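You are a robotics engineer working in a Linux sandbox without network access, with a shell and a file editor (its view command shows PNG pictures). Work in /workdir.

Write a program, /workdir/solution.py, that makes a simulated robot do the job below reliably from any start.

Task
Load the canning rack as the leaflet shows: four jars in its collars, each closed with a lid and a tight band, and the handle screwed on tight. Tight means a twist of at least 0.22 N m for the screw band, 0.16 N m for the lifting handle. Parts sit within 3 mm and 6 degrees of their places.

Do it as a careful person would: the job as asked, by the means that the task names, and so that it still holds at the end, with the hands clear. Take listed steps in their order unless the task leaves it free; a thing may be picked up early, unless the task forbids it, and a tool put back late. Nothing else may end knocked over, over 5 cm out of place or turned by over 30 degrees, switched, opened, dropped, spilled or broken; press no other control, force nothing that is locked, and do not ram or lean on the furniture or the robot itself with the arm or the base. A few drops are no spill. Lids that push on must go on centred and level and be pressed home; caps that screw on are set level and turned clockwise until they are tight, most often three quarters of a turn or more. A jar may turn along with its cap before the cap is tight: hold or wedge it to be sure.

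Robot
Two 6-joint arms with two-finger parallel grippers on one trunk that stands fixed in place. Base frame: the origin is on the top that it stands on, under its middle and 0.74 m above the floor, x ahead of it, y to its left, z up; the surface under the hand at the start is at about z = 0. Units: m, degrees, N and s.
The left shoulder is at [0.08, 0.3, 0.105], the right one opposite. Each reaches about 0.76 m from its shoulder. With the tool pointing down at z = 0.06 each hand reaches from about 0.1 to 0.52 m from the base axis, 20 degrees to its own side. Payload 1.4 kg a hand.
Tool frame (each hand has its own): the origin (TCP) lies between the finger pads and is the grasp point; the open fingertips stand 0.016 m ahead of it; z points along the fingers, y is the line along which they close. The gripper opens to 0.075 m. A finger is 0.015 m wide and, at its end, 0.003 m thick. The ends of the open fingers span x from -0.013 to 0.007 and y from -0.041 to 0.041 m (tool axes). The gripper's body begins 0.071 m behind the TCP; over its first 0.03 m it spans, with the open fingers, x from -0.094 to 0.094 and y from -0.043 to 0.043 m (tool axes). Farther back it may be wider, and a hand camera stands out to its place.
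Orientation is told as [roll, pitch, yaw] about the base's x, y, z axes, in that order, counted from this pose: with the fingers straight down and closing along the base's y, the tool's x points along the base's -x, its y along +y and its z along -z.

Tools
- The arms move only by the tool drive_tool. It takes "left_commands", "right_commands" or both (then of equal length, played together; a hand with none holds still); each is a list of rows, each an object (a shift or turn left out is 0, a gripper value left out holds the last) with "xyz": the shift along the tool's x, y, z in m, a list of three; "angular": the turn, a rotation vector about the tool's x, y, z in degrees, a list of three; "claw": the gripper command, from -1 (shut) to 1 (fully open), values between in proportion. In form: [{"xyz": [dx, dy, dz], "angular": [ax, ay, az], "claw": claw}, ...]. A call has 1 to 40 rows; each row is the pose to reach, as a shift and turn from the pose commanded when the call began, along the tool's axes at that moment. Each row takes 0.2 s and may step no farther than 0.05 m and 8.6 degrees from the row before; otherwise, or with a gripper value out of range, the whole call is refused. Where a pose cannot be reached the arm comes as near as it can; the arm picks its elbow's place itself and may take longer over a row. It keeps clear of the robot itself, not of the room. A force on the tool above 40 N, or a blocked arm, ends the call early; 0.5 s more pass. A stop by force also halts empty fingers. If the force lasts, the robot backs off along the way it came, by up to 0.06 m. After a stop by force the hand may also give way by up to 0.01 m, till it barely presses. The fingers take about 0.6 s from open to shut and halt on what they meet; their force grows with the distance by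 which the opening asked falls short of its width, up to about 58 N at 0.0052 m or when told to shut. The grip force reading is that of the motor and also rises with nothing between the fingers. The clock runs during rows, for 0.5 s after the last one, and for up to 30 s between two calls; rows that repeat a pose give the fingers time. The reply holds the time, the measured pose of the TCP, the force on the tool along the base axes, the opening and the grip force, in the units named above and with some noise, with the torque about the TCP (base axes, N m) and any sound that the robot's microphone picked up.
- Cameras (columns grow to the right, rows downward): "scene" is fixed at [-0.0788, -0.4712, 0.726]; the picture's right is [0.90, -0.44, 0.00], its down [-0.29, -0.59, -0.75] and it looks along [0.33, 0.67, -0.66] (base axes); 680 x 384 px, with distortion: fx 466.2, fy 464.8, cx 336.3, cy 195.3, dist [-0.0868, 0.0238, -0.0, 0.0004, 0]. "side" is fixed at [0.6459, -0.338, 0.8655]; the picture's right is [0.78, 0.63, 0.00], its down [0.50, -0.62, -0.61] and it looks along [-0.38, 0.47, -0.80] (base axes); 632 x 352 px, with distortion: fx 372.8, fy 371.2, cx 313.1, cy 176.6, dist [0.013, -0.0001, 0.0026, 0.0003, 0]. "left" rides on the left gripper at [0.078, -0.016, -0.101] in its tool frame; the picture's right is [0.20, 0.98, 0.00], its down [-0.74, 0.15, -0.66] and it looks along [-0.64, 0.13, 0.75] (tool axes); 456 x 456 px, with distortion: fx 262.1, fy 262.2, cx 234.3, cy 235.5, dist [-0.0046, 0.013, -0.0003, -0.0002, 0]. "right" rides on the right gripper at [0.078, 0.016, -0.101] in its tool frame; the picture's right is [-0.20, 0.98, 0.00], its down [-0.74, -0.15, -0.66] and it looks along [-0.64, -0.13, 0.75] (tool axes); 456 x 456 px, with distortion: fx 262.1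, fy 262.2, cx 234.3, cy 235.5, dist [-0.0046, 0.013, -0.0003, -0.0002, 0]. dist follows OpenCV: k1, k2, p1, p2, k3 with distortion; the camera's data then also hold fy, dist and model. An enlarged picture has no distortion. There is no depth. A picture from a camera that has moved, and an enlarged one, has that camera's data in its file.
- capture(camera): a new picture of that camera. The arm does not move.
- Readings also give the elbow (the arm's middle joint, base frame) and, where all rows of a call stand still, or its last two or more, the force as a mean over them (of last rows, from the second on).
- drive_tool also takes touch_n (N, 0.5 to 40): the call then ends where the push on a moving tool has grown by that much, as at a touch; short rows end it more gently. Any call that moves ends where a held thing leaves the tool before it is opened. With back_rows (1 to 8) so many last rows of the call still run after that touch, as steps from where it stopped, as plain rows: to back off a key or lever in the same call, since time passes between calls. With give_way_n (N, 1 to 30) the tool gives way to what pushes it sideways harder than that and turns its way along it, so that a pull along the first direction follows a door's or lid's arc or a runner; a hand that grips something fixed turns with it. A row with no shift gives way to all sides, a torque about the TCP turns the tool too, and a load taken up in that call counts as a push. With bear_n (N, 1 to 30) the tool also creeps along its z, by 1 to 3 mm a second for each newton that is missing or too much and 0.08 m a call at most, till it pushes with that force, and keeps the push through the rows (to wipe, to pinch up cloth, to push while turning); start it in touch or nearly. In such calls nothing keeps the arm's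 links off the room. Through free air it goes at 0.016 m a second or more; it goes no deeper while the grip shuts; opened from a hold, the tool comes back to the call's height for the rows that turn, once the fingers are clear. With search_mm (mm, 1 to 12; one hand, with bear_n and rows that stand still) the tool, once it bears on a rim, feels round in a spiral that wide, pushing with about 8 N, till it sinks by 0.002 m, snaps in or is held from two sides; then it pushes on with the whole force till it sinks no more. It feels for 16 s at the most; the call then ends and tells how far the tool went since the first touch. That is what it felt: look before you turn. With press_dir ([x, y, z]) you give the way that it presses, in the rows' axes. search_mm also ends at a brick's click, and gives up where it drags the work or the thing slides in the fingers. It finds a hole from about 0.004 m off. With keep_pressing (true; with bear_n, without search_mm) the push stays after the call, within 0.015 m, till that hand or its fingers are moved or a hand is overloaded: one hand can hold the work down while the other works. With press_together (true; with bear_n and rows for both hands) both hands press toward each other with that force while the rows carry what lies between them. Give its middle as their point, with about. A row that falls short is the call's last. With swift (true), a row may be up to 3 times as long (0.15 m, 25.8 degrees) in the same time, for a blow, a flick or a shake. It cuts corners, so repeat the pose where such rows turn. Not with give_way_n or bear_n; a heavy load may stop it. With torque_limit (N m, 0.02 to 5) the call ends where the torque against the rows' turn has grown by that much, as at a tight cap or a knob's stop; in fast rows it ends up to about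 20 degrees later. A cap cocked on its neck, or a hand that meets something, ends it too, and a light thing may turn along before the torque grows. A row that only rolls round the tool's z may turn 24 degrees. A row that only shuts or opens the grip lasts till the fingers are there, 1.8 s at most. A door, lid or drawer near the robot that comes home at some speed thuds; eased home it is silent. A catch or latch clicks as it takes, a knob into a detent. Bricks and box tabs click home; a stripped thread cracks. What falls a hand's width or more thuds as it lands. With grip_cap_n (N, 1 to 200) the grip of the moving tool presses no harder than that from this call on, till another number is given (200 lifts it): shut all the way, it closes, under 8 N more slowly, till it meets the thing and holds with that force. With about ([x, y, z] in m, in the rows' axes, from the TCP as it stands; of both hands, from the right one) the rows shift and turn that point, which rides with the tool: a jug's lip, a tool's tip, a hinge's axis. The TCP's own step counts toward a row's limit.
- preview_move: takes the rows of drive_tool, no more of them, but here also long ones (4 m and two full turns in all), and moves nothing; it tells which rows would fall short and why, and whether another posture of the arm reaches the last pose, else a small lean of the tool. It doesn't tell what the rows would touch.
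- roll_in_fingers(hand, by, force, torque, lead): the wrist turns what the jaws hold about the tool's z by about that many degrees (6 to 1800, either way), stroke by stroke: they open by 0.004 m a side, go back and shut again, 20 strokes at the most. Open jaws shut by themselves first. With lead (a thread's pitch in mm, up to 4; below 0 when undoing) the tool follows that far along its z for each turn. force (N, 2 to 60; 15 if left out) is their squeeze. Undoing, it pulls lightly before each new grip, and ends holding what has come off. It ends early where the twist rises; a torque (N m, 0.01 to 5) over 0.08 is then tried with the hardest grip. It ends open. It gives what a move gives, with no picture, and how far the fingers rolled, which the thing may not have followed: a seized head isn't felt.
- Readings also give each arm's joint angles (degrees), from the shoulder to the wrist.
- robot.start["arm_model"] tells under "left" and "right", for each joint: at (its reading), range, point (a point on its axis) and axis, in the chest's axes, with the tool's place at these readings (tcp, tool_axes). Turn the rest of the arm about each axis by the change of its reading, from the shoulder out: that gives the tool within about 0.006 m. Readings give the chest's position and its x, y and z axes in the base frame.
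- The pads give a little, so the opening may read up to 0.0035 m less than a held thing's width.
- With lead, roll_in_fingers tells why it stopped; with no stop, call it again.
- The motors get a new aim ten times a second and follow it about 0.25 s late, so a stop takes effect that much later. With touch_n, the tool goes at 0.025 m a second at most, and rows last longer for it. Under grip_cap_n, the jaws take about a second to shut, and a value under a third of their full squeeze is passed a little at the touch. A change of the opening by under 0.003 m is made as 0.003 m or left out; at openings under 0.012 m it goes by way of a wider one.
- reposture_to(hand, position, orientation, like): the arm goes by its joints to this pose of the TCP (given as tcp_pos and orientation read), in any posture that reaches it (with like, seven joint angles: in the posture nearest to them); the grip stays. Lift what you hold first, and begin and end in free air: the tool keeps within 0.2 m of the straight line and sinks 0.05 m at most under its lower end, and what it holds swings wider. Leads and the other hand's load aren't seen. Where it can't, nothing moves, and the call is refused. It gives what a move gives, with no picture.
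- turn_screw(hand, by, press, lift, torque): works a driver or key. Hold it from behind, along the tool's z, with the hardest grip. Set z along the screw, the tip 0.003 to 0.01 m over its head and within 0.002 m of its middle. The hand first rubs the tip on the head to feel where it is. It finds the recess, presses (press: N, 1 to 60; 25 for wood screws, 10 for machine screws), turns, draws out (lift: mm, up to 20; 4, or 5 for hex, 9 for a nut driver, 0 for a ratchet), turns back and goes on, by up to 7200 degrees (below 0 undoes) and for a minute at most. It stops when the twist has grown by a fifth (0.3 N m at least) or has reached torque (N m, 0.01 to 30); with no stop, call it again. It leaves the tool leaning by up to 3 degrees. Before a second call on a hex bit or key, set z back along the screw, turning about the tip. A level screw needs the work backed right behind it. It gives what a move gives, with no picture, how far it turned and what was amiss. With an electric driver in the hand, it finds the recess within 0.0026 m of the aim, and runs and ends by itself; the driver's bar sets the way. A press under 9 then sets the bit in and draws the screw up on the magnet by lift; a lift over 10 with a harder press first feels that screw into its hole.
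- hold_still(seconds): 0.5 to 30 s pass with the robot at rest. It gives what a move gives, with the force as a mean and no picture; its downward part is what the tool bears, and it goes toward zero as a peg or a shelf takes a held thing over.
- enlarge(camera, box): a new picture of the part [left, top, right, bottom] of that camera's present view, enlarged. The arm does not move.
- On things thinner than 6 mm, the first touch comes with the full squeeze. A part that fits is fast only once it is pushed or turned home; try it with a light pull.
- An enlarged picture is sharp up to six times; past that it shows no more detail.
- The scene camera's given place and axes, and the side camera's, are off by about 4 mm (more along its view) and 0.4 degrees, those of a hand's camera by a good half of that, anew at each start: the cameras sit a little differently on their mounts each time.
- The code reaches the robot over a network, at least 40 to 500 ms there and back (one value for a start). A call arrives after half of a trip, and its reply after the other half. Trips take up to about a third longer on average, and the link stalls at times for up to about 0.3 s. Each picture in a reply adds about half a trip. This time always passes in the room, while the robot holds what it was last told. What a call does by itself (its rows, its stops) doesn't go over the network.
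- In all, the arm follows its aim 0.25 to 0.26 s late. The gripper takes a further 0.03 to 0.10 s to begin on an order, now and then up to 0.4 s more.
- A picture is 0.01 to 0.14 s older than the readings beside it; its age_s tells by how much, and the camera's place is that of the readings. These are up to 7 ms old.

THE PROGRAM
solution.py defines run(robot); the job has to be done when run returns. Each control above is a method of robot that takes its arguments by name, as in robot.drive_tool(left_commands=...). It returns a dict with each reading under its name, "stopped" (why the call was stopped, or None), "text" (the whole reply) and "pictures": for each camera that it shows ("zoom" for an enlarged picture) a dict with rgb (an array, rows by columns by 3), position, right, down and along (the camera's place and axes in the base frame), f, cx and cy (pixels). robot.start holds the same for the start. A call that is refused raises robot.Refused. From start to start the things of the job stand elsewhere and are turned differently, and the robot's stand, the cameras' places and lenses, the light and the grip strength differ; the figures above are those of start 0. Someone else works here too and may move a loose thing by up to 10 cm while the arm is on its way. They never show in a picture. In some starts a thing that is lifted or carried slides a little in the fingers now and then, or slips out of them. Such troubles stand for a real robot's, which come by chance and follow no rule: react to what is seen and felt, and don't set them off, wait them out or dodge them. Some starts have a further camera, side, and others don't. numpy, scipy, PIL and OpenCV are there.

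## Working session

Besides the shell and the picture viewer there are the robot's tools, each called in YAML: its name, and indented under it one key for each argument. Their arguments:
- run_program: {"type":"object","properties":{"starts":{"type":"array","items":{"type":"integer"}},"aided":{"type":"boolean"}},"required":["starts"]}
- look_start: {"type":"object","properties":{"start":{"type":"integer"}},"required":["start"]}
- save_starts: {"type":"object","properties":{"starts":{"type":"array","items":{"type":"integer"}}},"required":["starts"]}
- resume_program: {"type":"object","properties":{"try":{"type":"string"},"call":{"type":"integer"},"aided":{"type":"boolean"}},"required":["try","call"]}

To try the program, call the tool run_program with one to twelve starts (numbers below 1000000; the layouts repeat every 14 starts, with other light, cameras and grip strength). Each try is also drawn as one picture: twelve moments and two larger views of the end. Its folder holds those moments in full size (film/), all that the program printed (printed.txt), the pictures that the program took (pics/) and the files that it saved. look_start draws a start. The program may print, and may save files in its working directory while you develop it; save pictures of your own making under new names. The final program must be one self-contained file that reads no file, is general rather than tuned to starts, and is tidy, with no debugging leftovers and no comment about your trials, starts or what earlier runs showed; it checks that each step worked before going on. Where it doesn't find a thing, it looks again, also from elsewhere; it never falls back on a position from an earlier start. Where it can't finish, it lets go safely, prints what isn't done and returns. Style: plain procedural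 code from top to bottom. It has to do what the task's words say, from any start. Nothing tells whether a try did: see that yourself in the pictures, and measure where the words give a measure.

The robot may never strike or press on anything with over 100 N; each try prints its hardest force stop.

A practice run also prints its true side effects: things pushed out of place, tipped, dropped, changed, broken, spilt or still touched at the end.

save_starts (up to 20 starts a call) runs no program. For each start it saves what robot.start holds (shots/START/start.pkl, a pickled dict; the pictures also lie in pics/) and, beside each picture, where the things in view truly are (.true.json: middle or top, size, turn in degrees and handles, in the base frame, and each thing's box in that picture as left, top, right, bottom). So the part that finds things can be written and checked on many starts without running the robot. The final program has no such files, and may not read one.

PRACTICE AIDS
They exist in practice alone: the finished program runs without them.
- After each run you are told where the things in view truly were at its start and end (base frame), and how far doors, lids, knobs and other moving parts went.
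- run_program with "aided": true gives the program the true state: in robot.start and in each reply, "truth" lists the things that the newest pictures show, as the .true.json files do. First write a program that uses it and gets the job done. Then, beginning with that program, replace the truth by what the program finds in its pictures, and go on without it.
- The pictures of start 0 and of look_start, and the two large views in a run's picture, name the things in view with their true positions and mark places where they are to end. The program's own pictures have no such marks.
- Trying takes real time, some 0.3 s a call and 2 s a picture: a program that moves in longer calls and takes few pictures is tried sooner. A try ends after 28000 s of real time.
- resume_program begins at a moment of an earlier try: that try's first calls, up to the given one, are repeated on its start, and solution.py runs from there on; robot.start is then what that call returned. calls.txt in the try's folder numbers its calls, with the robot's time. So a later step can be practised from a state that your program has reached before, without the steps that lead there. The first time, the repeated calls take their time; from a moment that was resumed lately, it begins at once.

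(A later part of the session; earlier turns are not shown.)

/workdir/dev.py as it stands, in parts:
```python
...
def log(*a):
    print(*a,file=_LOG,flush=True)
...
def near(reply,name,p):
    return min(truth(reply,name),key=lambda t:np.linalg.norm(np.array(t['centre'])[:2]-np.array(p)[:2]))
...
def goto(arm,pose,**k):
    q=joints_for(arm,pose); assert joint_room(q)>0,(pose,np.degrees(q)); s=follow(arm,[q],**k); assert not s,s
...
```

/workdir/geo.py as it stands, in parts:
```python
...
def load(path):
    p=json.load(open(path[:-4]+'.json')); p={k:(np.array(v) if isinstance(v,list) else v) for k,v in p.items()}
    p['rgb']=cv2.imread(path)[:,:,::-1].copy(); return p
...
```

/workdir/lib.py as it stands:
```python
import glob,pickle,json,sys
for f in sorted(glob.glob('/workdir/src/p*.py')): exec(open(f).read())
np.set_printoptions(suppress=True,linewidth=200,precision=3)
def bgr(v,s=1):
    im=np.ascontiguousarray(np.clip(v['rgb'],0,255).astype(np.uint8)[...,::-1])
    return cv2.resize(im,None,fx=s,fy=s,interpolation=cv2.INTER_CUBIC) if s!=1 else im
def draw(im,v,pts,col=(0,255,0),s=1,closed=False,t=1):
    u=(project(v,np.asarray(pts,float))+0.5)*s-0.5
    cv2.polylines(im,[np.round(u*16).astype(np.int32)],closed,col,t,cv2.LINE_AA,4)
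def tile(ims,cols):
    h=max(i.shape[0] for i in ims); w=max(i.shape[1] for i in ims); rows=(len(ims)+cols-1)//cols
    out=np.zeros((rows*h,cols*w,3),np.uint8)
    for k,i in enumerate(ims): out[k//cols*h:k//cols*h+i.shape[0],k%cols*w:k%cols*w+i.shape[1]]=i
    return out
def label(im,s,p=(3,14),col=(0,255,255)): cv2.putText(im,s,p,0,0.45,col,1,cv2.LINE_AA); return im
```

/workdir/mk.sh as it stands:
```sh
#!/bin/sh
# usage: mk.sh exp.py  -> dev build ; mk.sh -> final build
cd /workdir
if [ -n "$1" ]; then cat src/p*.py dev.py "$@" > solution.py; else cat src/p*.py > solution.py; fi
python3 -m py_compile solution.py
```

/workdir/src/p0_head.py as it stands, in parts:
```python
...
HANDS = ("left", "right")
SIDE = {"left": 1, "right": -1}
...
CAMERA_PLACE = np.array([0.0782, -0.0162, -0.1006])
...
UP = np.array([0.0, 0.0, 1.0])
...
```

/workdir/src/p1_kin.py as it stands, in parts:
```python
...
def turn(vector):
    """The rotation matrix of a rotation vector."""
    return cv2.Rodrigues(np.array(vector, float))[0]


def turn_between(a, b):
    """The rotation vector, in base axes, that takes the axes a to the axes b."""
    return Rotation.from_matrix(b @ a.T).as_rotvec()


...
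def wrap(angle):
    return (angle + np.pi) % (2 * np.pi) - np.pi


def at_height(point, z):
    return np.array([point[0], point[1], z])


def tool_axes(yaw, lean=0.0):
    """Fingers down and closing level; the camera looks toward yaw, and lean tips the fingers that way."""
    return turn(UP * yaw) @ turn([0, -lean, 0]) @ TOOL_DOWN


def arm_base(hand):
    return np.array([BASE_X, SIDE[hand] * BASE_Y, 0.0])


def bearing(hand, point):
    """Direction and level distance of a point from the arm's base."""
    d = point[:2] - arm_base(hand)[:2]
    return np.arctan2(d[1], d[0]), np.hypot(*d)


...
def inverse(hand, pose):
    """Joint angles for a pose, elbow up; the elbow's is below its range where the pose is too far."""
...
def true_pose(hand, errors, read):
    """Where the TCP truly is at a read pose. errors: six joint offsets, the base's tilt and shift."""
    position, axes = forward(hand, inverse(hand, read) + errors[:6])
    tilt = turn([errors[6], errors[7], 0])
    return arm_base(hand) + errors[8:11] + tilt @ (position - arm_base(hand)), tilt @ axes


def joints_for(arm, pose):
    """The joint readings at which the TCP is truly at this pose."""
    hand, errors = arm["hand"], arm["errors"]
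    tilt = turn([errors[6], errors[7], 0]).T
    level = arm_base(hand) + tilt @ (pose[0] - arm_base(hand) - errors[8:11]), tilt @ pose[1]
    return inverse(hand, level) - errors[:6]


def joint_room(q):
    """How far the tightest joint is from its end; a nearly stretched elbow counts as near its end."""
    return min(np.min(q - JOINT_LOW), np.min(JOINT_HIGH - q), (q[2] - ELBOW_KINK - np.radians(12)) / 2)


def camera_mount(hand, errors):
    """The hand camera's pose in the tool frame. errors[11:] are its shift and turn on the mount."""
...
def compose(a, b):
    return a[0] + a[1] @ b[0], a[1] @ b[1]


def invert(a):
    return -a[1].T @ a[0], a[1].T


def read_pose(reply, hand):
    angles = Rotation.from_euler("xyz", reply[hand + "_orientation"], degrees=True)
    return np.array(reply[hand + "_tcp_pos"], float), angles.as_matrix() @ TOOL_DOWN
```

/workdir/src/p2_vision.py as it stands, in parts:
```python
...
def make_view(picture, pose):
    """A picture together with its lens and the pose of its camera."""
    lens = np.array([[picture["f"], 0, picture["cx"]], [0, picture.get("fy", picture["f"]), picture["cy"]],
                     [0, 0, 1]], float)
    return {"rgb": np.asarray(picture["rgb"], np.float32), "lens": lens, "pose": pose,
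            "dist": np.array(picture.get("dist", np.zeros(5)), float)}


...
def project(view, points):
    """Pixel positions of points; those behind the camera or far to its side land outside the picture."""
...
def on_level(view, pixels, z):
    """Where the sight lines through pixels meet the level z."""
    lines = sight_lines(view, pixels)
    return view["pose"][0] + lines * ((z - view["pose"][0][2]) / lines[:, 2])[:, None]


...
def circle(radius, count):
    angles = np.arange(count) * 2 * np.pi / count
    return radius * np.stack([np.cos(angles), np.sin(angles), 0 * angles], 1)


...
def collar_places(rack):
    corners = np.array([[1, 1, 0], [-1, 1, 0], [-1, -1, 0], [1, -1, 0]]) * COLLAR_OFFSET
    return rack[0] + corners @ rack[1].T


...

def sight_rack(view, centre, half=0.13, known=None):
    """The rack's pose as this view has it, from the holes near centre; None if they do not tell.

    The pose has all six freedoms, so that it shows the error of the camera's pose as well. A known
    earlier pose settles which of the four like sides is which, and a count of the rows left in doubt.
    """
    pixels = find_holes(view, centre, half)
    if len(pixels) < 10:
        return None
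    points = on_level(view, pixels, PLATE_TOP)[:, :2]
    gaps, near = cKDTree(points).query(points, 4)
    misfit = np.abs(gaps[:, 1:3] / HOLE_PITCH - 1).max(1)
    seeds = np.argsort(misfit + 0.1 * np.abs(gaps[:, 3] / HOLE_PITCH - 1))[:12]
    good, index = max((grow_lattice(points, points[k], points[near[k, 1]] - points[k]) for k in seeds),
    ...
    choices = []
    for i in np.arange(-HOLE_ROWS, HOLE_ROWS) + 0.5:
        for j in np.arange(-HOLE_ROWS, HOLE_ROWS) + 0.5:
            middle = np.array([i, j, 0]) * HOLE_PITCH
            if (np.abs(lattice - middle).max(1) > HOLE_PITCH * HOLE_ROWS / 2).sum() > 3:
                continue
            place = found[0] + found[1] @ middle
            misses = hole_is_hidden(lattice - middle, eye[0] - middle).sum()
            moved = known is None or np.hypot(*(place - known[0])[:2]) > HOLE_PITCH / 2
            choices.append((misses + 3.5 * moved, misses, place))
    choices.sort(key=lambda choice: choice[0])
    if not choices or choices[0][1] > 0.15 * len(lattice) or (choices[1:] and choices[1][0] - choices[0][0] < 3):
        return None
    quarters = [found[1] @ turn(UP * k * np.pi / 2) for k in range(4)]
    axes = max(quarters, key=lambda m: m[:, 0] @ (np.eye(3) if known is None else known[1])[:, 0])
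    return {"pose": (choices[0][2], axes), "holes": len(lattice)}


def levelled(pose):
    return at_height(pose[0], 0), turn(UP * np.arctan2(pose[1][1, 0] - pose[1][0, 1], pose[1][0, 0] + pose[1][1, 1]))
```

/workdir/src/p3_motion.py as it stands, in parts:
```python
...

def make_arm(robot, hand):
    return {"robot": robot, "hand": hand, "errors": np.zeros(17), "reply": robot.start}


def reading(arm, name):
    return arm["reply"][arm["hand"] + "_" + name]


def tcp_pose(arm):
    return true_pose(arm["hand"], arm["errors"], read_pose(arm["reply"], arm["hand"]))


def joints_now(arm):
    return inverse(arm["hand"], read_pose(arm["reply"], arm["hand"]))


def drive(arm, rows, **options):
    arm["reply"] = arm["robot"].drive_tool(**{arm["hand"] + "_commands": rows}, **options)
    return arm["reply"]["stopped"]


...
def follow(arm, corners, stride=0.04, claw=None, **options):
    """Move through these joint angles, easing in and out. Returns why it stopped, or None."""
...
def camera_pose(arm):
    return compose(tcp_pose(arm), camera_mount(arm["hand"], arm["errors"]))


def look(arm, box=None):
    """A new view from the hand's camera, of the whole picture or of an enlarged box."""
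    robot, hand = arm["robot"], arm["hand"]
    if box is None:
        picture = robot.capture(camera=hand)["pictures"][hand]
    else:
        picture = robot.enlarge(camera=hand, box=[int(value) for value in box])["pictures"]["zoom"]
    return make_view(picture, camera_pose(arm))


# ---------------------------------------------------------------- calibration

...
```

View /workdir/tmp/a.png

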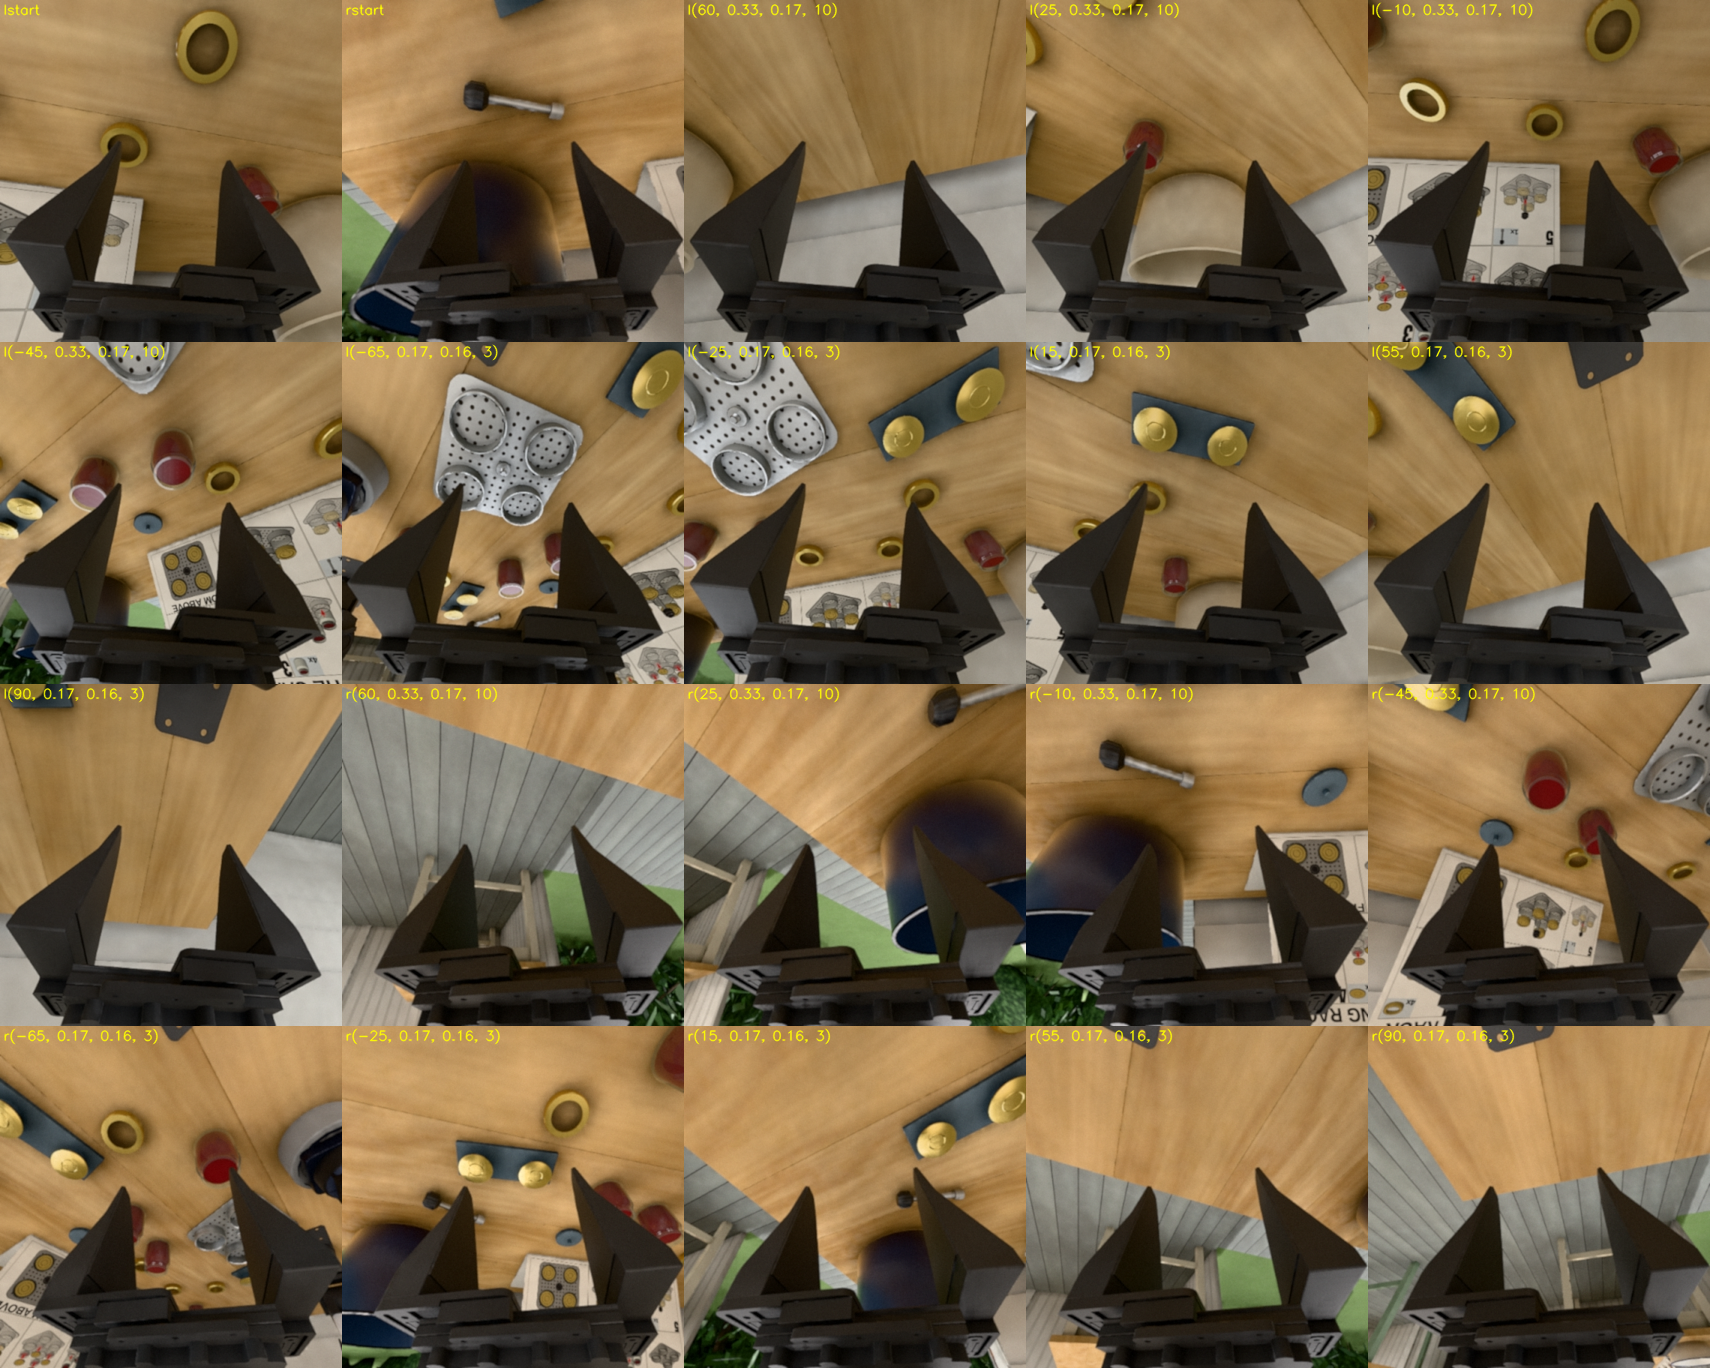

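```bash
cd /workdir; cat > t20.py <<'EOF'
from lib import *
import time
for f in sys.argv[1:]:
    D=pickle.load(open(f,'rb'))
    for v in D['views']:
        v['rgb']=v['rgb'].astype(np.float32); t=time.time()
        c=on_level(v,[[228,110]],0)[0]; x=sight_rack(v,c,0.2)
        if x: print(f,v['hand'],v['tag'],x['holes'],x['pose'][0]*1000,np.degrees(np.arctan2(x['pose'][1][1,0],x['pose'][1][0,0])),time.time()-t)
EOF
python3 t20.py runs/027*/survey.pkl
```

```text
runs/027_start110/survey.pkl left (-65, 0.17, 0.16, 3) 95 [146.577  88.713   5.731] 14.896847131820328 0.23334789276123047
runs/027_start110/survey.pkl left (-25, 0.17, 0.16, 3) 70 [167.722  98.747   9.809] 15.066859943813395 0.24338030815124512
runs/027_start111/survey.pkl left (-45, 0.33, 0.17, 10) 99 [283.432  32.27   -3.23 ] 6.562206716089196 0.2129526138305664
runs/027_start111/survey.pkl left (-65, 0.17, 0.16, 3) 43 [281.482  33.01  -10.412] 6.560189864857335 0.2027273178100586
runs/027_start111/survey.pkl left (-25, 0.17, 0.16, 3) 27 [279.954  26.919  -3.673] 6.788087009981609 0.20302534103393555
runs/027_start111/survey.pkl right (-45, 0.33, 0.17, 10) 99 [285.566  27.337   1.586] 8.720690515541992 0.20901775360107422
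runs/027_start111/survey.pkl right (-65, 0.17, 0.16, 3) 33 [282.917  33.598   1.109] 8.784446547099147 0.2003631591796875
```

```bash
cd /workdir; cat > t21.py <<'EOF'
from lib import *
D=pickle.load(open('runs/027_start110/survey.pkl','rb'))
for v in D['views']:
    print(v['hand'],v['tag'],[(t['centre'],t['yaw']) for t in v['truth'] if t['name']=='canning rack'],end='; ')
ims=[]
for v in D['views'][6:8]:
    v['rgb']=v['rgb'].astype(np.float32);c=on_level(v,[[228,110]],0)[0]; x=sight_rack(v,c,0.2); im=bgr(v,1.5)
    for p in collar_places((np.zeros(3),np.eye(3))): draw(im,v,x['pose'][0]+(p+[0,0,.024]+circle(.032,30))@x['pose'][1].T,s=1.5,closed=True)
    print(np.degrees(x['pose'][1][:2,2])); ims.append(im)
cv2.imwrite('tmp/a.png',tile(ims,2))
EOF
python3 t21.py
```

```text
left start [([0.166, 0.121, 0.012], -164.0)]; right start [([0.166, 0.121, 0.012], -164.0)]; left (60, 0.33, 0.17, 10) [([0.166, 0.121, 0.012], -164.0)]; left (25, 0.33, 0.17, 10) [([0.166, 0.121, 0.012], -164.0)]; left (-10, 0.33, 0.17, 10) [([0.166, 0.121, 0.012], -164.0)]; left (-45, 0.33, 0.17, 10) [([0.166, 0.121, 0.012], -164.0)]; left (-65, 0.17, 0.16, 3) [([0.166, 0.121, 0.012], -164.0)]; left (-25, 0.17, 0.16, 3) [([0.166, 0.121, 0.012], -164.0)]; left (15, 0.17, 0.16, 3) [([0.166, 0.121, 0.012], -164.0)]; left (55, 0.17, 0.16, 3) [([0.166, 0.121, 0.012], -164.0)]; left (90, 0.17, 0.16, 3) [([0.166, 0.121, 0.012], -164.0)]; right (60, 0.33, 0.17, 10) [([0.166, 0.121, 0.012], -164.0)]; right (25, 0.33, 0.17, 10) [([0.166, 0.121, 0.012], -164.0)]; right (-10, 0.33, 0.17, 10) [([0.166, 0.121, 0.012], -164.0)]; right (-45, 0.33, 0.17, 10) [([0.166, 0.121, 0.012], -164.0)]; right (-65, 0.17, 0.16, 3) [([0.166, 0.121, 0.012], -164.0)]; right (-25, 0.17, 0.16, 3) [([0.166, 0.121, 0.012], -164.0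)]; right (15, 0.17, 0.16, 3) [([0.166, 0.121, 0.012], -164.0)]; right (55, 0.17, 0.16, 3) [([0.166, 0.121, 0.012], -164.0)]; right (90, 0.17, 0.16, 3) [([0.166, 0.121, 0.012], -164.0)]; [1.852 5.205]
[-1.671  4.688]
```

View /workdir/tmp/a.png

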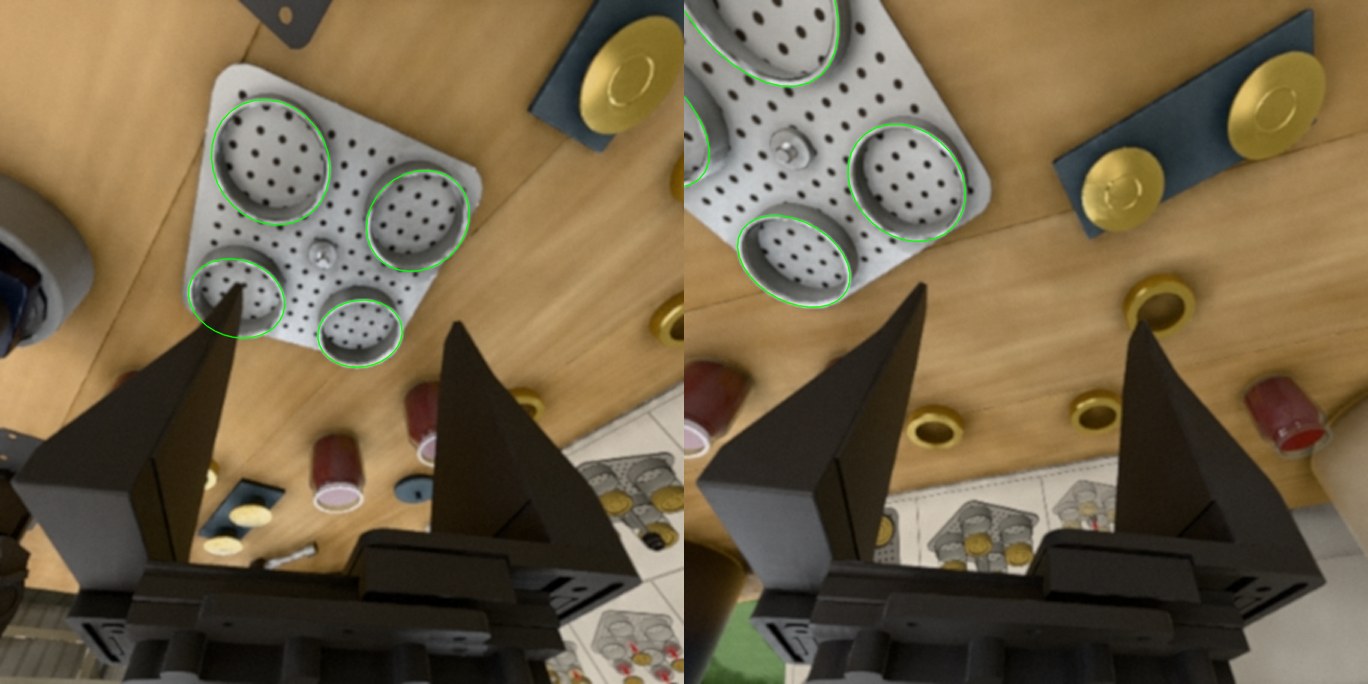

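```bash
cd /workdir; python3 - <<'EOF'
s=open('src/p3_motion.py').read()
i=s.index('# ---------------------------------------------------------------- calibration')
open('src/p3_motion.py','w').write(s[:i].rstrip()+'\n')
s=open('src/p3_motion.py').read()
s=s.replace('''def make_arm(robot, hand):
    return {"robot": robot, "hand": hand, "errors": np.zeros(17), "reply": robot.start}


def reading(arm, name):
    return arm["reply"][arm["hand"] + "_" + name]


def tcp_pose(arm):
    return true_pose(arm["hand"], arm["errors"], read_pose(arm["reply"], arm["hand"]))


def joints_now(arm):
    return inverse(arm["hand"], read_pose(arm["reply"], arm["hand"]))


def drive(arm, rows, **options):
    arm["reply"] = arm["robot"].drive_tool(**{arm["hand"] + "_commands": rows}, **options)
    return arm["reply"]["stopped"]
''','''def make_arms(robot):
    """Each arm's state; the latest reply is shared between them."""
    reply = dict(robot.start)
    return {hand: {"robot": robot, "hand": hand, "errors": np.zeros(17), "reply": reply} for hand in HANDS}


def reading(arm, name):
    return arm["reply"][arm["hand"] + "_" + name]


def tcp_pose(arm):
    return true_pose(arm["hand"], arm["errors"], read_pose(arm["reply"], arm["hand"]))


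def joints_now(arm):
    return inverse(arm["hand"], read_pose(arm["reply"], arm["hand"]))


def reaches(arm, pose, room=0.02):
    return joint_room(joints_for(arm, pose)) > room


def drive(arm, rows, **options):
    arm["reply"].update(arm["robot"].drive_tool(**{arm["hand"] + "_commands": rows}, **options))
    return arm["reply"]["stopped"]
''')
s=s.replace('''    return make_view(picture, camera_pose(arm))
''','''    return {**make_view(picture, camera_pose(arm)), "hand": hand, "read": read_pose(arm["reply"], hand),
            "opening": reading(arm, "gripper_width")}


def look_at(arm, point, half):
    """An enlarged view of what lies within half of a point."""
    whole = {"lens": arm["lens"], "dist": np.zeros(5), "pose": camera_pose(arm)}
    size = np.clip(arm["lens"][0, 0] * half / (np.asarray(point) - whole["pose"][0]).dot(whole["pose"][1][:, 2]), 40, 220)
    middle = np.clip(project(whole, point), size, arm["pixels"] - size)
    return look(arm, np.r_[middle - size, middle + size])


def looking_pose(arm, point, height, lean, twist=0.0, off=np.radians(20)):
    """The pose at this height from which the camera has the point that far off the fingers' direction."""
    axes = tool_axes(bearing(arm["hand"], point)[0], lean) @ turn(UP * twist)
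    sight, camera = axes @ [-np.sin(off), 0, np.cos(off)], axes @ (CAMERA_PLACE * [1, 0, 1])
    return point - camera + sight * (height + camera[2] - point[2]) / sight[2], axes
''')
open('src/p3_motion.py','w').write(s)
EOF
cat > src/p5_calib.py <<'EOF'


# ---------------------------------------------------------------- calibration

ERROR_SPREAD = np.r_[[np.radians(1.5)] * 6, [np.radians(0.4)] * 2, [0.002] * 3, [0.0025] * 3, [np.radians(0.2)] * 3]


def fit_errors(sightings, rack):
    """The arms' errors and the rack's pose that best explain the sightings, and how badly they do.

    sightings holds for each hand a list of pairs: the read pose, and the rack's pose in the camera.
    """
    def unpack(values):
        return (dict(zip(sightings, values[3:].reshape(-1, 17))),
                (rack[0] + [values[0], values[1], 0], turn(UP * values[2]) @ rack[1]))

    def misfit(values):
        errors, placed = unpack(values)
        terms = [own / ERROR_SPREAD for own in errors.values()]
        for hand, own in errors.items():
            mount = camera_mount(hand, own)
            for read, seen in sightings[hand]:
                position, axes = compose(compose(true_pose(hand, own, read), mount), seen)
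                twist = turn_between(placed[1], axes)
                twist[2] = wrap(4 * twist[2]) / 4
                terms += [(position - placed[0]) / 0.0006, twist / np.radians(0.2)]
        return np.concatenate(terms)

    scale = np.r_[0.01, 0.01, 0.03, np.tile(ERROR_SPREAD, len(sightings))]
    fit = least_squares(misfit, 0 * scale, x_scale=scale, loss="soft_l1", f_scale=2)
    return *unpack(fit.x), np.sqrt(np.mean(fit.fun ** 2))


def calibration_views(arm, centre):
    """Five unlike poses from which the hand's camera sees the rack."""
    views = []
    for height, lean, twist in ((0.12, 5, 0), (0.115, 0, 75), (0.14, 25, 0), (0.115, 0, -75), (0.105, 0, 0)):
        for least in range(0, 50, 5):
            pose = looking_pose(arm, centre, height + least / 1500, np.radians(lean + least), np.radians(twist),
                                np.radians(20 - least / 4))
            if reaches(arm, pose, 0.05):
                break
        views.append(pose)
    return views


def sight_rack_all_round(world, arm):
    """Sightings of the rack from five poses that agree with each other; None if there are none."""
    sightings = []
    for count in range(15):
        travel(world, arm, calibration_views(arm, world["rack"][0])[count % 5])
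        drive(arm, [{}])
        view = look(arm)
        seen = sight_rack(view, world["rack"][0], 0.2, world["rack"], False)
        if seen is None:
            continue
        world["rack"] = levelled(seen)
        sightings = sightings[-4:] + [(view["read"], compose(invert(view["pose"]), seen))]
        if len(sightings) == 5 and fit_errors({arm["hand"]: sightings}, world["rack"])[2] < 1.3:
            return sightings
    return None


def calibrate(world):
    """Find both arms' errors on the rack. An arm looks anew if the rack was moved since its turn."""
    arms, sightings = world["arms"], {}
    for hand in sorted(HANDS, key=lambda hand: bearing(hand, world["rack"][0])[1]) * 3:
        found = sight_rack_all_round(world, arms[hand])
        if found:
            sightings[hand] = found
        if len(sightings) == 2:
            errors, rack, misfit = fit_errors(sightings, world["rack"])
            if misfit < 1.3:
                world["rack"] = rack
                for name in HANDS:
                    arms[name]["errors"] = errors[name]
                return True
    return False
EOF
python3 - <<'EOF'
s=open('/workdir/src/p2_vision.py').read()
s=s.replace('def sight_rack(view, centre, half=0.13, known=None):','def sight_rack(view, centre, half, known=None, trusted=True):')
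s=s.replace('''A known
    earlier pose settles which of the four like sides is which, and a count of the rows left in doubt.''','''An earlier
    pose settles which of the four like sides is which and, if trusted, a count of the rows left in doubt.''')
s=s.replace('moved = known is None or np','moved = known is None or not trusted or np')
s=s.replace('return {"pose": (choices[0][2], axes), "holes": len(lattice)}','return choices[0][2], axes')
open('/workdir/src/p2_vision.py','w').write(s)
s=open('/workdir/src/p3_motion.py').read()
s=s.replace('''    return {hand: {"robot": robot, "hand": hand, "errors": np.zeros(17), "reply": reply} for hand in HANDS}''','''    views = {hand: make_view(robot.start["pictures"][hand], None) for hand in HANDS}
    return {hand: {"robot": robot, "hand": hand, "errors": np.zeros(17), "reply": reply, "lens": view["lens"],
                   "pixels": np.array(view["rgb"].shape[1::-1])} for hand, view in views.items()}''')
open('/workdir/src/p3_motion.py','w').write(s)
EOF
cat > exp.py <<'EOF'
def stance(hand,swing,radius,z,lean,roll=0):
    b=SIDE[hand]*np.radians(swing)
    return arm_base(hand)+[radius*np.cos(b),radius*np.sin(b),z],tool_axes(b+np.radians(roll),np.radians(lean))
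def travel(world,arm,pose):
    other=[a for a in world['arms'].values() if a is not arm][0]; P=stance(other['hand'],55,0.2,0.16,5)
    if np.linalg.norm(tcp_pose(other)[0]-P[0])>0.2: goto(other,P)
    goto(arm,pose)
_fit=fit_errors; FITS=[]
def fit_errors(s,r):
    x=_fit(s,r); log('fit',list(s),x[1][0]*1000,x[2]); FITS.append(dict(s)); return x
def run(robot):
    A=make_arms(robot); views=[]; world={'arms':A}; T=[]; rng=np.random.default_rng(int(1e4*reading(A['left'],'tcp_pos')[2]))
    cap=robot.capture; last={}
    class Spy:
        def __getattr__(s,n):
            f=getattr(robot,n)
            def g(**k):
                r=f(**k)
                if n in('capture','enlarge'): last['truth']=r['truth']
                return r
            return g
    for a in A.values(): a['robot']=Spy()
    def store(v,tag,lst,**k):
        v=dict(v,rgb=v['rgb'].astype(np.uint8),tag=tag,truth=last['truth'],**k); lst.append(v)
        for t in last['truth']:
            if not any(o['name']==t['name'] and np.linalg.norm(np.array(o['centre'])-t['centre'])<0.02 for o in T): T.append(t)
    for h in HANDS: store(look(A[h]),'start',views)
    for h in HANDS:
        arm=A[h]
        for s in ((60,0.33,0.17,10),(25,0.33,0.17,10),(-10,0.33,0.17,10),(-45,0.33,0.17,10),(-65,0.17,0.16,3),(-25,0.17,0.16,3),(15,0.17,0.16,3),(55,0.17,0.16,3),(90,0.17,0.16,3)):
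            travel(world,arm,stance(h,*s)); v=look(arm); store(v,str(s),views)
            x=sight_rack(v,on_level(v,[[228,110]],0)[0],0.2)
            if x: world['rack']=levelled(x); log('rack',h,s,x[0])
    out={'views':views,'close':[]}; pickle.dump(out,open('survey.pkl','wb'))
    log('calibrated',calibrate(world)); out.update(errors={h:A[h]['errors'] for h in HANDS},rack=world['rack'],sightings=FITS[-1],rack_truth=near(last,'canning rack',world['rack'][0]))
    log(out['rack_truth'],world['rack'][0])
    for h in HANDS: e=A[h]['errors']; log(np.degrees(e[:8]),e[8:14]*1000,np.degrees(e[14:]))
    pickle.dump(out,open('survey.pkl','wb'))
    todo=[t for t in T if t['name'] in('currant jelly jar','sealing lid','screw band','lifting handle')]
    for h in HANDS:
        arm=A[h]; mine=[t for t in todo if min(HANDS,key=lambda k:bearing(k,np.array(t['centre']))[1])==h]
        for t in sorted(mine,key=lambda t:bearing(h,np.array(t['centre']))[0]):
            c=np.array(t['centre']); z=0.12 if 'jar' in t['name'] else 0.1; roll=0 if c[0]>0.38 else rng.uniform(-60,60)
            for lean in range(25 if c[0]>0.38 else 0,45,5):
                R=tool_axes(bearing(h,c)[0]+np.radians(roll),np.radians(lean)); P=(c+R[:,2]*(z-c[2])/R[2,2],R)
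                if reaches(arm,P): break
            else: continue
            travel(world,arm,P); drive(arm,[{}]); store(look(arm),t['name'],out['close'],aim=c); store(look_at(arm,c,0.07 if 'handle' in t['name'] else 0.05),t['name'],out['close'],aim=c,zoom=True)
    pickle.dump(out,open('survey.pkl','wb'))
EOF
./mk.sh exp.py; python3 - <<'EOF'
import sys; sys.path.insert(0,'/workdir')
from lib import *
for c in ([0.166,0.121,0],[0.289,0.293,0],[0.347,0.112,0],[0.25,0.244,0]):
  for h in HANDS:
    arm={'hand':h,'errors':np.zeros(17)}
    print(c,h,[(round(bearing(h,p)[1],2),round(p[2],3),round(np.degrees(np.arccos(-A[2,2]))),bool(reaches(arm,(p,A)))) for p,A in calibration_views(arm,np.array(c))])
EOF
```

```text
[0.166, 0.121, 0] left [(np.float64(0.2), np.float64(0.12), 5, True), (np.float64(0.21), np.float64(0.115), 0, True), (np.float64(0.12), np.float64(0.14), 25, True), (np.float64(0.21), np.float64(0.115), 0, True), (np.float64(0.21), np.float64(0.105), 0, True)]
[0.166, 0.121, 0] right [(np.float64(0.41), np.float64(0.123), 10, True), (np.float64(0.42), np.float64(0.118), 5, True), (np.float64(0.35), np.float64(0.14), 25, True), (np.float64(0.42), np.float64(0.118), 5, True), (np.float64(0.43), np.float64(0.112), 10, True)]
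[0.289, 0.293, 0] left [(np.float64(0.22), np.float64(0.12), 5, True), (np.float64(0.23), np.float64(0.115), 0, True), (np.float64(0.14), np.float64(0.14), 25, True), (np.float64(0.23), np.float64(0.115), 0, True), (np.float64(0.23), np.float64(0.105), 0, True)]
[0.289, 0.293, 0] right [(np.float64(0.55), np.float64(0.143), 40, True), (np.float64(0.56), np.float64(0.135), 30, True), (np.float64(0.54), np.float64(0.143), 30, True), (np.float64(0.56), np.float64(0.135), 30, True), (np.float64(0.57), np.float64(0.132), 40, True)]
[0.347, 0.112, 0] left [(np.float64(0.33), np.float64(0.12), 5, True), (np.float64(0.34), np.float64(0.115), 0, True), (np.float64(0.26), np.float64(0.14), 25, True), (np.float64(0.34), np.float64(0.115), 0, True), (np.float64(0.35), np.float64(0.105), 0, True)]
[0.347, 0.112, 0] right [(np.float64(0.47), np.float64(0.127), 15, True), (np.float64(0.48), np.float64(0.122), 10, True), (np.float64(0.42), np.float64(0.14), 25, True), (np.float64(0.48), np.float64(0.122), 10, True), (np.float64(0.48), np.float64(0.118), 20, True)]
[0.25, 0.244, 0] left [(np.float64(0.19), np.float64(0.12), 5, True), (np.float64(0.2), np.float64(0.115), 0, True), (np.float64(0.11), np.float64(0.14), 25, True), (np.float64(0.2), np.float64(0.115), 0, True), (np.float64(0.2), np.float64(0.105), 0, True)]
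[0.25, 0.244, 0] right [(np.float64(0.52), np.float64(0.137), 30, True), (np.float64(0.52), np.float64(0.132), 25, True), (np.float64(0.49), np.float64(0.14), 25, True), (np.float64(0.52), np.float64(0.132), 25, True), (np.float64(0.54), np.float64(0.125), 30, True)]
```

```bash
cd /workdir; python3 - <<'EOF'
s=open('src/p5_calib.py').read()
i=s.index('def calibration_views'); j=s.index('def sight_rack_all_round')
s=s[:i]+'''def calibration_views(arm, centre):
    """Five unlike poses from which the hand's camera sees the rack."""
    least = np.clip(140 * (bearing(arm["hand"], centre)[1] - 0.37), 0, 35)
    return [within_reach(arm, looking_pose(arm, centre, height + least / 1500, np.radians(lean + least),
                                           np.radians(twist), np.radians(20 - least / 4)))
            for height, lean, twist in ((0.12, 5, 0), (0.115, 0, 75), (0.14, 25, 0), (0.115, 0, -75), (0.105, 0, 0))]


'''+s[j:]
open('src/p5_calib.py','w').write(s)
s=open('src/p3_motion.py').read()
s=s.replace('''def drive(arm, rows''','''def within_reach(arm, pose):
    """The pose, shifted toward the middle of the arm's range by as much as it needs."""
    direction, distance = bearing(arm["hand"], pose[0])
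    step = 0.005 * np.sign(0.28 - distance) * np.array([np.cos(direction), np.sin(direction), 0])
    shifted = [(pose[0] + count * step, pose[1]) for count in range(int(abs(0.28 - distance) / 0.005) + 1)]
    return next((each for each in shifted if reaches(arm, each, 0.05)), shifted[-1])


def drive(arm, rows''')
open('src/p3_motion.py','w').write(s)
EOF
./mk.sh exp.py; python3 - <<'EOF'
import sys; sys.path.insert(0,'/workdir')
from lib import *
for c in ([0.166,0.2,0],[0.289,0.293,0],[0.347,0.112,0]):
  for h in HANDS:
    arm={'hand':h,'errors':np.zeros(17)}
    print(c,h,[(float(round(bearing(h,p)[1],2)),float(round(p[2],3)),round(np.degrees(np.arccos(-A[2,2]))),bool(reaches(arm,(p,A)))) for p,A in calibration_views(arm,np.array(c))])
EOF
```

```text
[0.166, 0.2, 0] left [(0.13, 0.12, 5, True), (0.15, 0.115, 0, True), (0.07, 0.14, 25, True), (0.15, 0.115, 0, True), (0.15, 0.105, 0, True)]
[0.166, 0.2, 0] right [(0.46, 0.133, 25, True), (0.47, 0.128, 20, True), (0.35, 0.153, 45, True), (0.47, 0.128, 20, True), (0.49, 0.118, 20, True)]
[0.289, 0.293, 0] left [(0.22, 0.12, 5, True), (0.23, 0.115, 0, True), (0.14, 0.14, 25, True), (0.23, 0.115, 0, True), (0.23, 0.105, 0, True)]
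[0.289, 0.293, 0] right [(0.55, 0.143, 40, True), (0.55, 0.138, 35, True), (0.33, 0.163, 60, True), (0.55, 0.138, 35, True), (0.56, 0.128, 35, True)]
[0.347, 0.112, 0] left [(0.33, 0.12, 5, True), (0.34, 0.115, 0, True), (0.26, 0.14, 25, True), (0.34, 0.115, 0, True), (0.35, 0.105, 0, True)]
[0.347, 0.112, 0] right [(0.46, 0.132, 23, True), (0.46, 0.127, 18, True), (0.34, 0.152, 43, True), (0.46, 0.127, 18, True), (0.48, 0.117, 18, True)]
```

run_program:
  starts: [110,107]
  aided: true

```text
start 110: the program ran to its end; ended at 146 s after 123 calls; force stops 0; side effects: none; picture: runs/028_start110/film.png
truly, at the start (base frame, m): canning rack middle [0.166, 0.121, 0.012], turned -164.0 degrees; currant jelly jar middle [0.475, 0.425, 0.032], turned 6.0 degrees; sealing lid middle [0.209, 0.377, 0.026], turned -75.0 degrees; currant jelly jar middle [0.336, 0.058, 0.032], turned 158.0 degrees; sealing lid middle [0.23, 0.296, 0.026], turned -75.0 degrees; currant jelly jar middle [0.308, -0.054, 0.032], turned -125.0 degrees; sealing lid middle [0.284, -0.186, 0.026], turned -85.0 degrees; currant jelly jar middle [0.118, -0.077, 0.032], turned -108.0 degrees; sealing lid middle [0.291, -0.27, 0.026], turned -85.0 degrees; lifting handle middle [0.396, -0.3, 0.012], turned -19.0 degrees; screw band middle [0.447, 0.254, 0.007], turned 0.0 degrees; screw band middle [0.335, 0.319, 0.007], turned -93.0 degrees; screw band middle [0.42, 0.096, 0.007], turned -102.0 degrees; screw band middle [0.201, -0.17, 0.007], turned 169.0 degrees; lid stand middle [0.287, -0.228, 0.012], turned -85.0 degrees; lid stand middle [0.219, 0.337, 0.012], turned -75.0 degrees
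truly, at the end (base frame, m): canning rack middle [0.166, 0.121, 0.012], turned -164.0 degrees; currant jelly jar middle [0.475, 0.425, 0.032], turned 6.0 degrees; sealing lid middle [0.209, 0.377, 0.026], turned -75.0 degrees; currant jelly jar middle [0.336, 0.058, 0.032], turned 158.0 degrees; sealing lid middle [0.23, 0.296, 0.026], turned -75.0 degrees; currant jelly jar middle [0.308, -0.054, 0.032], turned -125.0 degrees; sealing lid middle [0.284, -0.186, 0.026], turned -85.0 degrees; currant jelly jar middle [0.118, -0.077, 0.032], turned -108.0 degrees; sealing lid middle [0.291, -0.27, 0.026], turned -85.0 degrees; lifting handle middle [0.396, -0.3, 0.012], turned -19.0 degrees; screw band middle [0.447, 0.254, 0.007], turned 0.0 degrees; screw band middle [0.335, 0.319, 0.007], turned -93.0 degrees; screw band middle [0.42, 0.096, 0.007], turned -102.0 degrees; screw band middle [0.201, -0.17, 0.007], turned 169.0 degrees; lid stand middle [0.219, 0.337, 0.012], turned -75.0 degrees; lid stand middle [0.287, -0.228, 0.012], turned -85.0 degrees

start 107: the program ran to its end; ended at 189 s after 126 calls; force stops 0; side effects: cn kettle was pushed out of place; picture: runs/028_start107/film.png
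truly, at the start (base frame, m): canning rack middle [0.289, 0.293, 0.012], turned 96.0 degrees; currant jelly jar middle [0.064, 0.44, 0.032], turned 97.0 degrees; sealing lid middle [0.225, 0.556, 0.026], turned -109.0 degrees; currant jelly jar middle [0.362, 0.475, 0.032], turned -163.0 degrees; sealing lid middle [0.198, 0.476, 0.026], turned -109.0 degrees; currant jelly jar middle [0.251, 0.144, 0.032], turned 96.0 degrees; sealing lid middle [0.263, 0.057, 0.026], turned -96.0 degrees; currant jelly jar middle [0.44, 0.177, 0.032], turned 59.0 degrees; sealing lid middle [0.254, -0.027, 0.026], turned -96.0 degrees; lifting handle middle [0.427, 0.272, 0.012], turned -162.0 degrees; screw band middle [0.362, 0.711, 0.007], turned 137.0 degrees; screw band middle [0.372, 0.582, 0.007], turned 122.0 degrees; screw band middle [0.385, -0.018, 0.007], turned 129.0 degrees; screw band middle [0.138, 0.205, 0.007], turned 33.0 degrees; enamel canning pot middle [0.585, -0.25, 0.083], turned -90.0 degrees; canning leaflet middle [0.629, 0.292, 0.133], turned -89.0 degrees
truly, at the end (base frame, m): canning rack middle [0.289, 0.293, 0.012], turned 96.0 degrees; currant jelly jar middle [0.064, 0.44, 0.032], turned 97.0 degrees; sealing lid middle [0.225, 0.556, 0.026], turned -109.0 degrees; currant jelly jar middle [0.362, 0.475, 0.032], turned -163.0 degrees; sealing lid middle [0.198, 0.476, 0.026], turned -109.0 degrees; currant jelly jar middle [0.251, 0.144, 0.032], turned 96.0 degrees; sealing lid middle [0.263, 0.057, 0.026], turned -96.0 degrees; currant jelly jar middle [0.44, 0.177, 0.032], turned 59.0 degrees; sealing lid middle [0.254, -0.027, 0.026], turned -96.0 degrees; lifting handle middle [0.427, 0.272, 0.012], turned -162.0 degrees; screw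 band middle [0.362, 0.711, 0.007], turned 137.0 degrees; screw band middle [0.372, 0.582, 0.007], turned 122.0 degrees; screw band middle [0.385, -0.018, 0.007], turned 129.0 degrees; screw band middle [0.138, 0.205, 0.007], turned 33.0 degrees; lid stand middle [0.259, 0.015, 0.012], turned -96.0 degrees; lid stand middle [0.212, 0.516, 0.012], turned -109.0 degrees
```

```bash
cd /workdir; cat runs/028_*/log.txt
```

```text
rack left (-65, 0.17, 0.16, 3) [ 0.28  0.29 -0.  ]
rack left (-25, 0.17, 0.16, 3) [ 0.29  0.29 -0.  ]
rack left (15, 0.17, 0.16, 3) [ 0.3  0.3 -0. ]
rack left (55, 0.17, 0.16, 3) [ 0.3   0.31 -0.01]
fit ['left'] [284.53 293.68   0.  ] 0.5839119251884917
fit ['right'] [282.89 297.29   0.  ] 0.43090893394130486
fit ['left', 'right'] [284.78 296.86   0.  ] 0.5187663422577645
calibrated True
{'name': 'canning rack', 'centre': [0.289, 0.293, 0.012], 'size': [0.17, 0.17, 0.024], 'yaw': 96.0, 'tilt': 0, 'foot_top_z': [0.0, 0.024]} [0.28 0.3  0.  ]
[ 0.89 -0.5  -0.16  1.25  0.64  2.49 -0.02 -0.05] [ 0.12 -0.21 -2.01  3.87 -0.61 -1.45] [-0.04  0.07  0.04]
[-0.16  0.25  0.76  0.78 -0.51  0.19 -0.26 -0.18] [-0.12  0.21  0.21  0.86  1.51  0.23] [-0.06 -0.24 -0.01]
rack left (-65, 0.17, 0.16, 3) [0.15 0.09 0.01]
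rack left (-25, 0.17, 0.16, 3) [0.17 0.1  0.01]
fit ['left'] [151.02 124.86   0.  ] 0.9511403910439187
fit ['right'] [166.68 123.07   0.  ] 0.550962490534989
fit ['left', 'right'] [154.39 126.1    0.  ] 0.7883828740074966
calibrated True
{'name': 'canning rack', 'centre': [0.166, 0.121, 0.012], 'size': [0.17, 0.17, 0.024], 'yaw': -164.0, 'tilt': 0, 'foot_top_z': [0.0, 0.024]} [0.15 0.13 0.  ]
[ 0.95 -0.19  0.2   3.85 -3.44 -1.76  0.35 -0.23] [ 0.39 -0.18 -6.12  3.49  0.08 -2.01] [-0.01 -0.01 -0.03]
[ 1.58  1.02  0.16 -0.11  0.35  0.28 -0.19 -0.36] [-0.39  0.18  0.41  4.35  0.71 -2.8 ] [0.   0.01 0.  ]
```

```bash
cd /workdir; python3 - <<'EOF'
import cv2,glob
fs=sorted(glob.glob('runs/028_start107/film/*'))
print([f.split('/')[-1] for f in fs])
import numpy as np
ims=[cv2.resize(cv2.imread(f),(400,226)) for f in fs[:12]]
cv2.imwrite('tmp/a.png',np.vstack([np.hstack(ims[k:k+4]) for k in (0,4,8)]))
EOF
```

```text
['00_0s.png', '01_13s.png', '02_31s.png', '03_42s.png', '04_61s.png', '05_72s.png', '06_93s.png', '07_104s.png', '08_133s.png', '09_149s.png', '10_176s.png', '11_189s.png']
```

View /workdir/tmp/a.png

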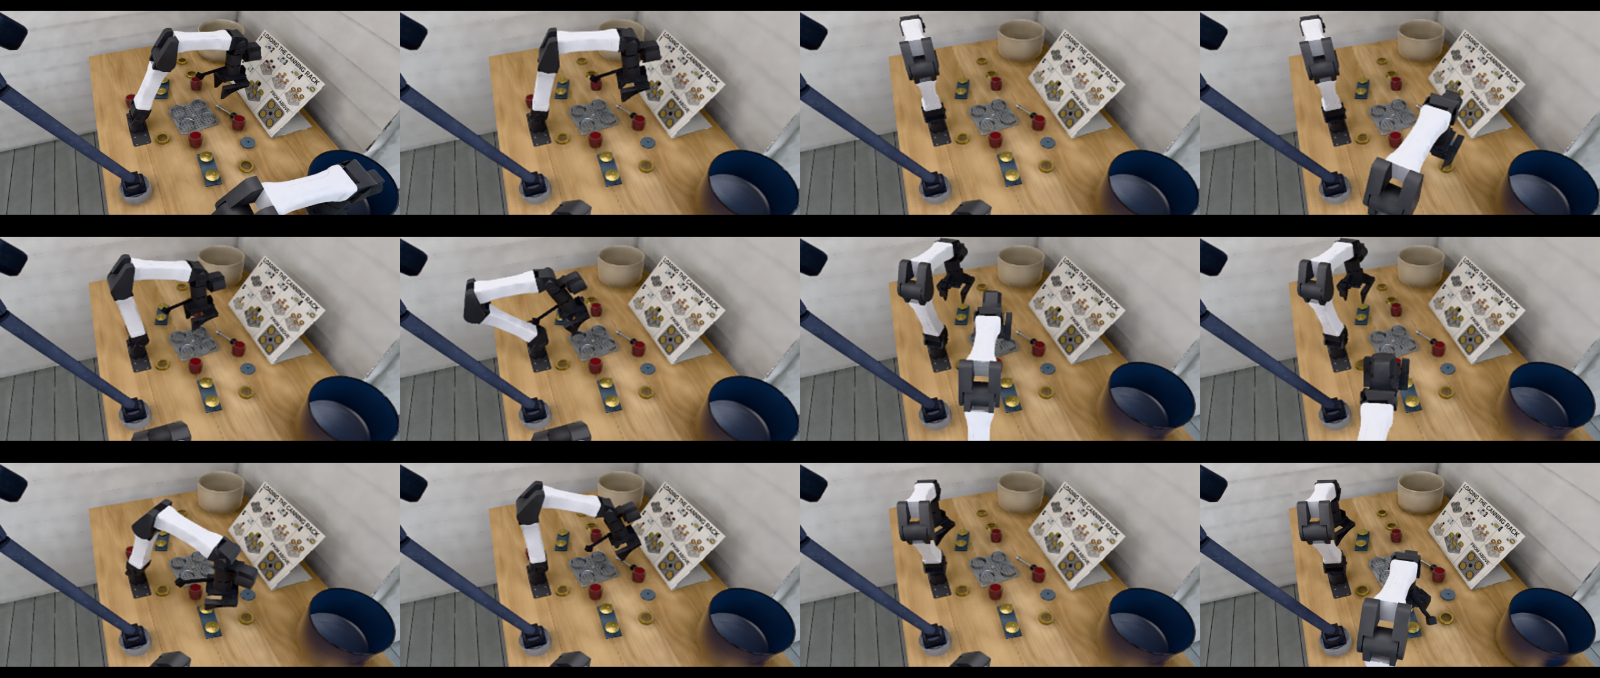

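```bash
cd /workdir; python3 - <<'EOF'
s=open('exp.py').read()
i=s.index('def travel'); j=s.index('_fit=')
s=s[:i]+'''def tucked(arm,pose):
    b,r=bearing(arm['hand'],pose[0]); d=max(r-0.3,0)
    p=pose[0]-d*np.array([np.cos(b),np.sin(b),0]); return within_reach(arm,(at_height(p,max(p[2],0.135)),pose[1]))
def safe(arm,pose):
    now=tcp_pose(arm); b0,r0=bearing(arm['hand'],now[0]); b1,r1=bearing(arm['hand'],pose[0]); via=[]
    if max(r0,r1)>0.345 and abs(b1-b0)>0.15: via=[tucked(arm,now),tucked(arm,pose)]
    s=follow(arm,[joints_for(arm,p) for p in via+[pose]]); assert not s,s
def travel(world,arm,pose):
    other=[a for a in world['arms'].values() if a is not arm][0]; P=stance(other['hand'],55,0.2,0.16,5)
    if np.linalg.norm(tcp_pose(other)[0]-P[0])>0.2: safe(other,P)
    safe(arm,pose)
'''+s[j:]
open('exp.py','w').write(s)
EOF
./mk.sh exp.py
```

```text
(no output)
```

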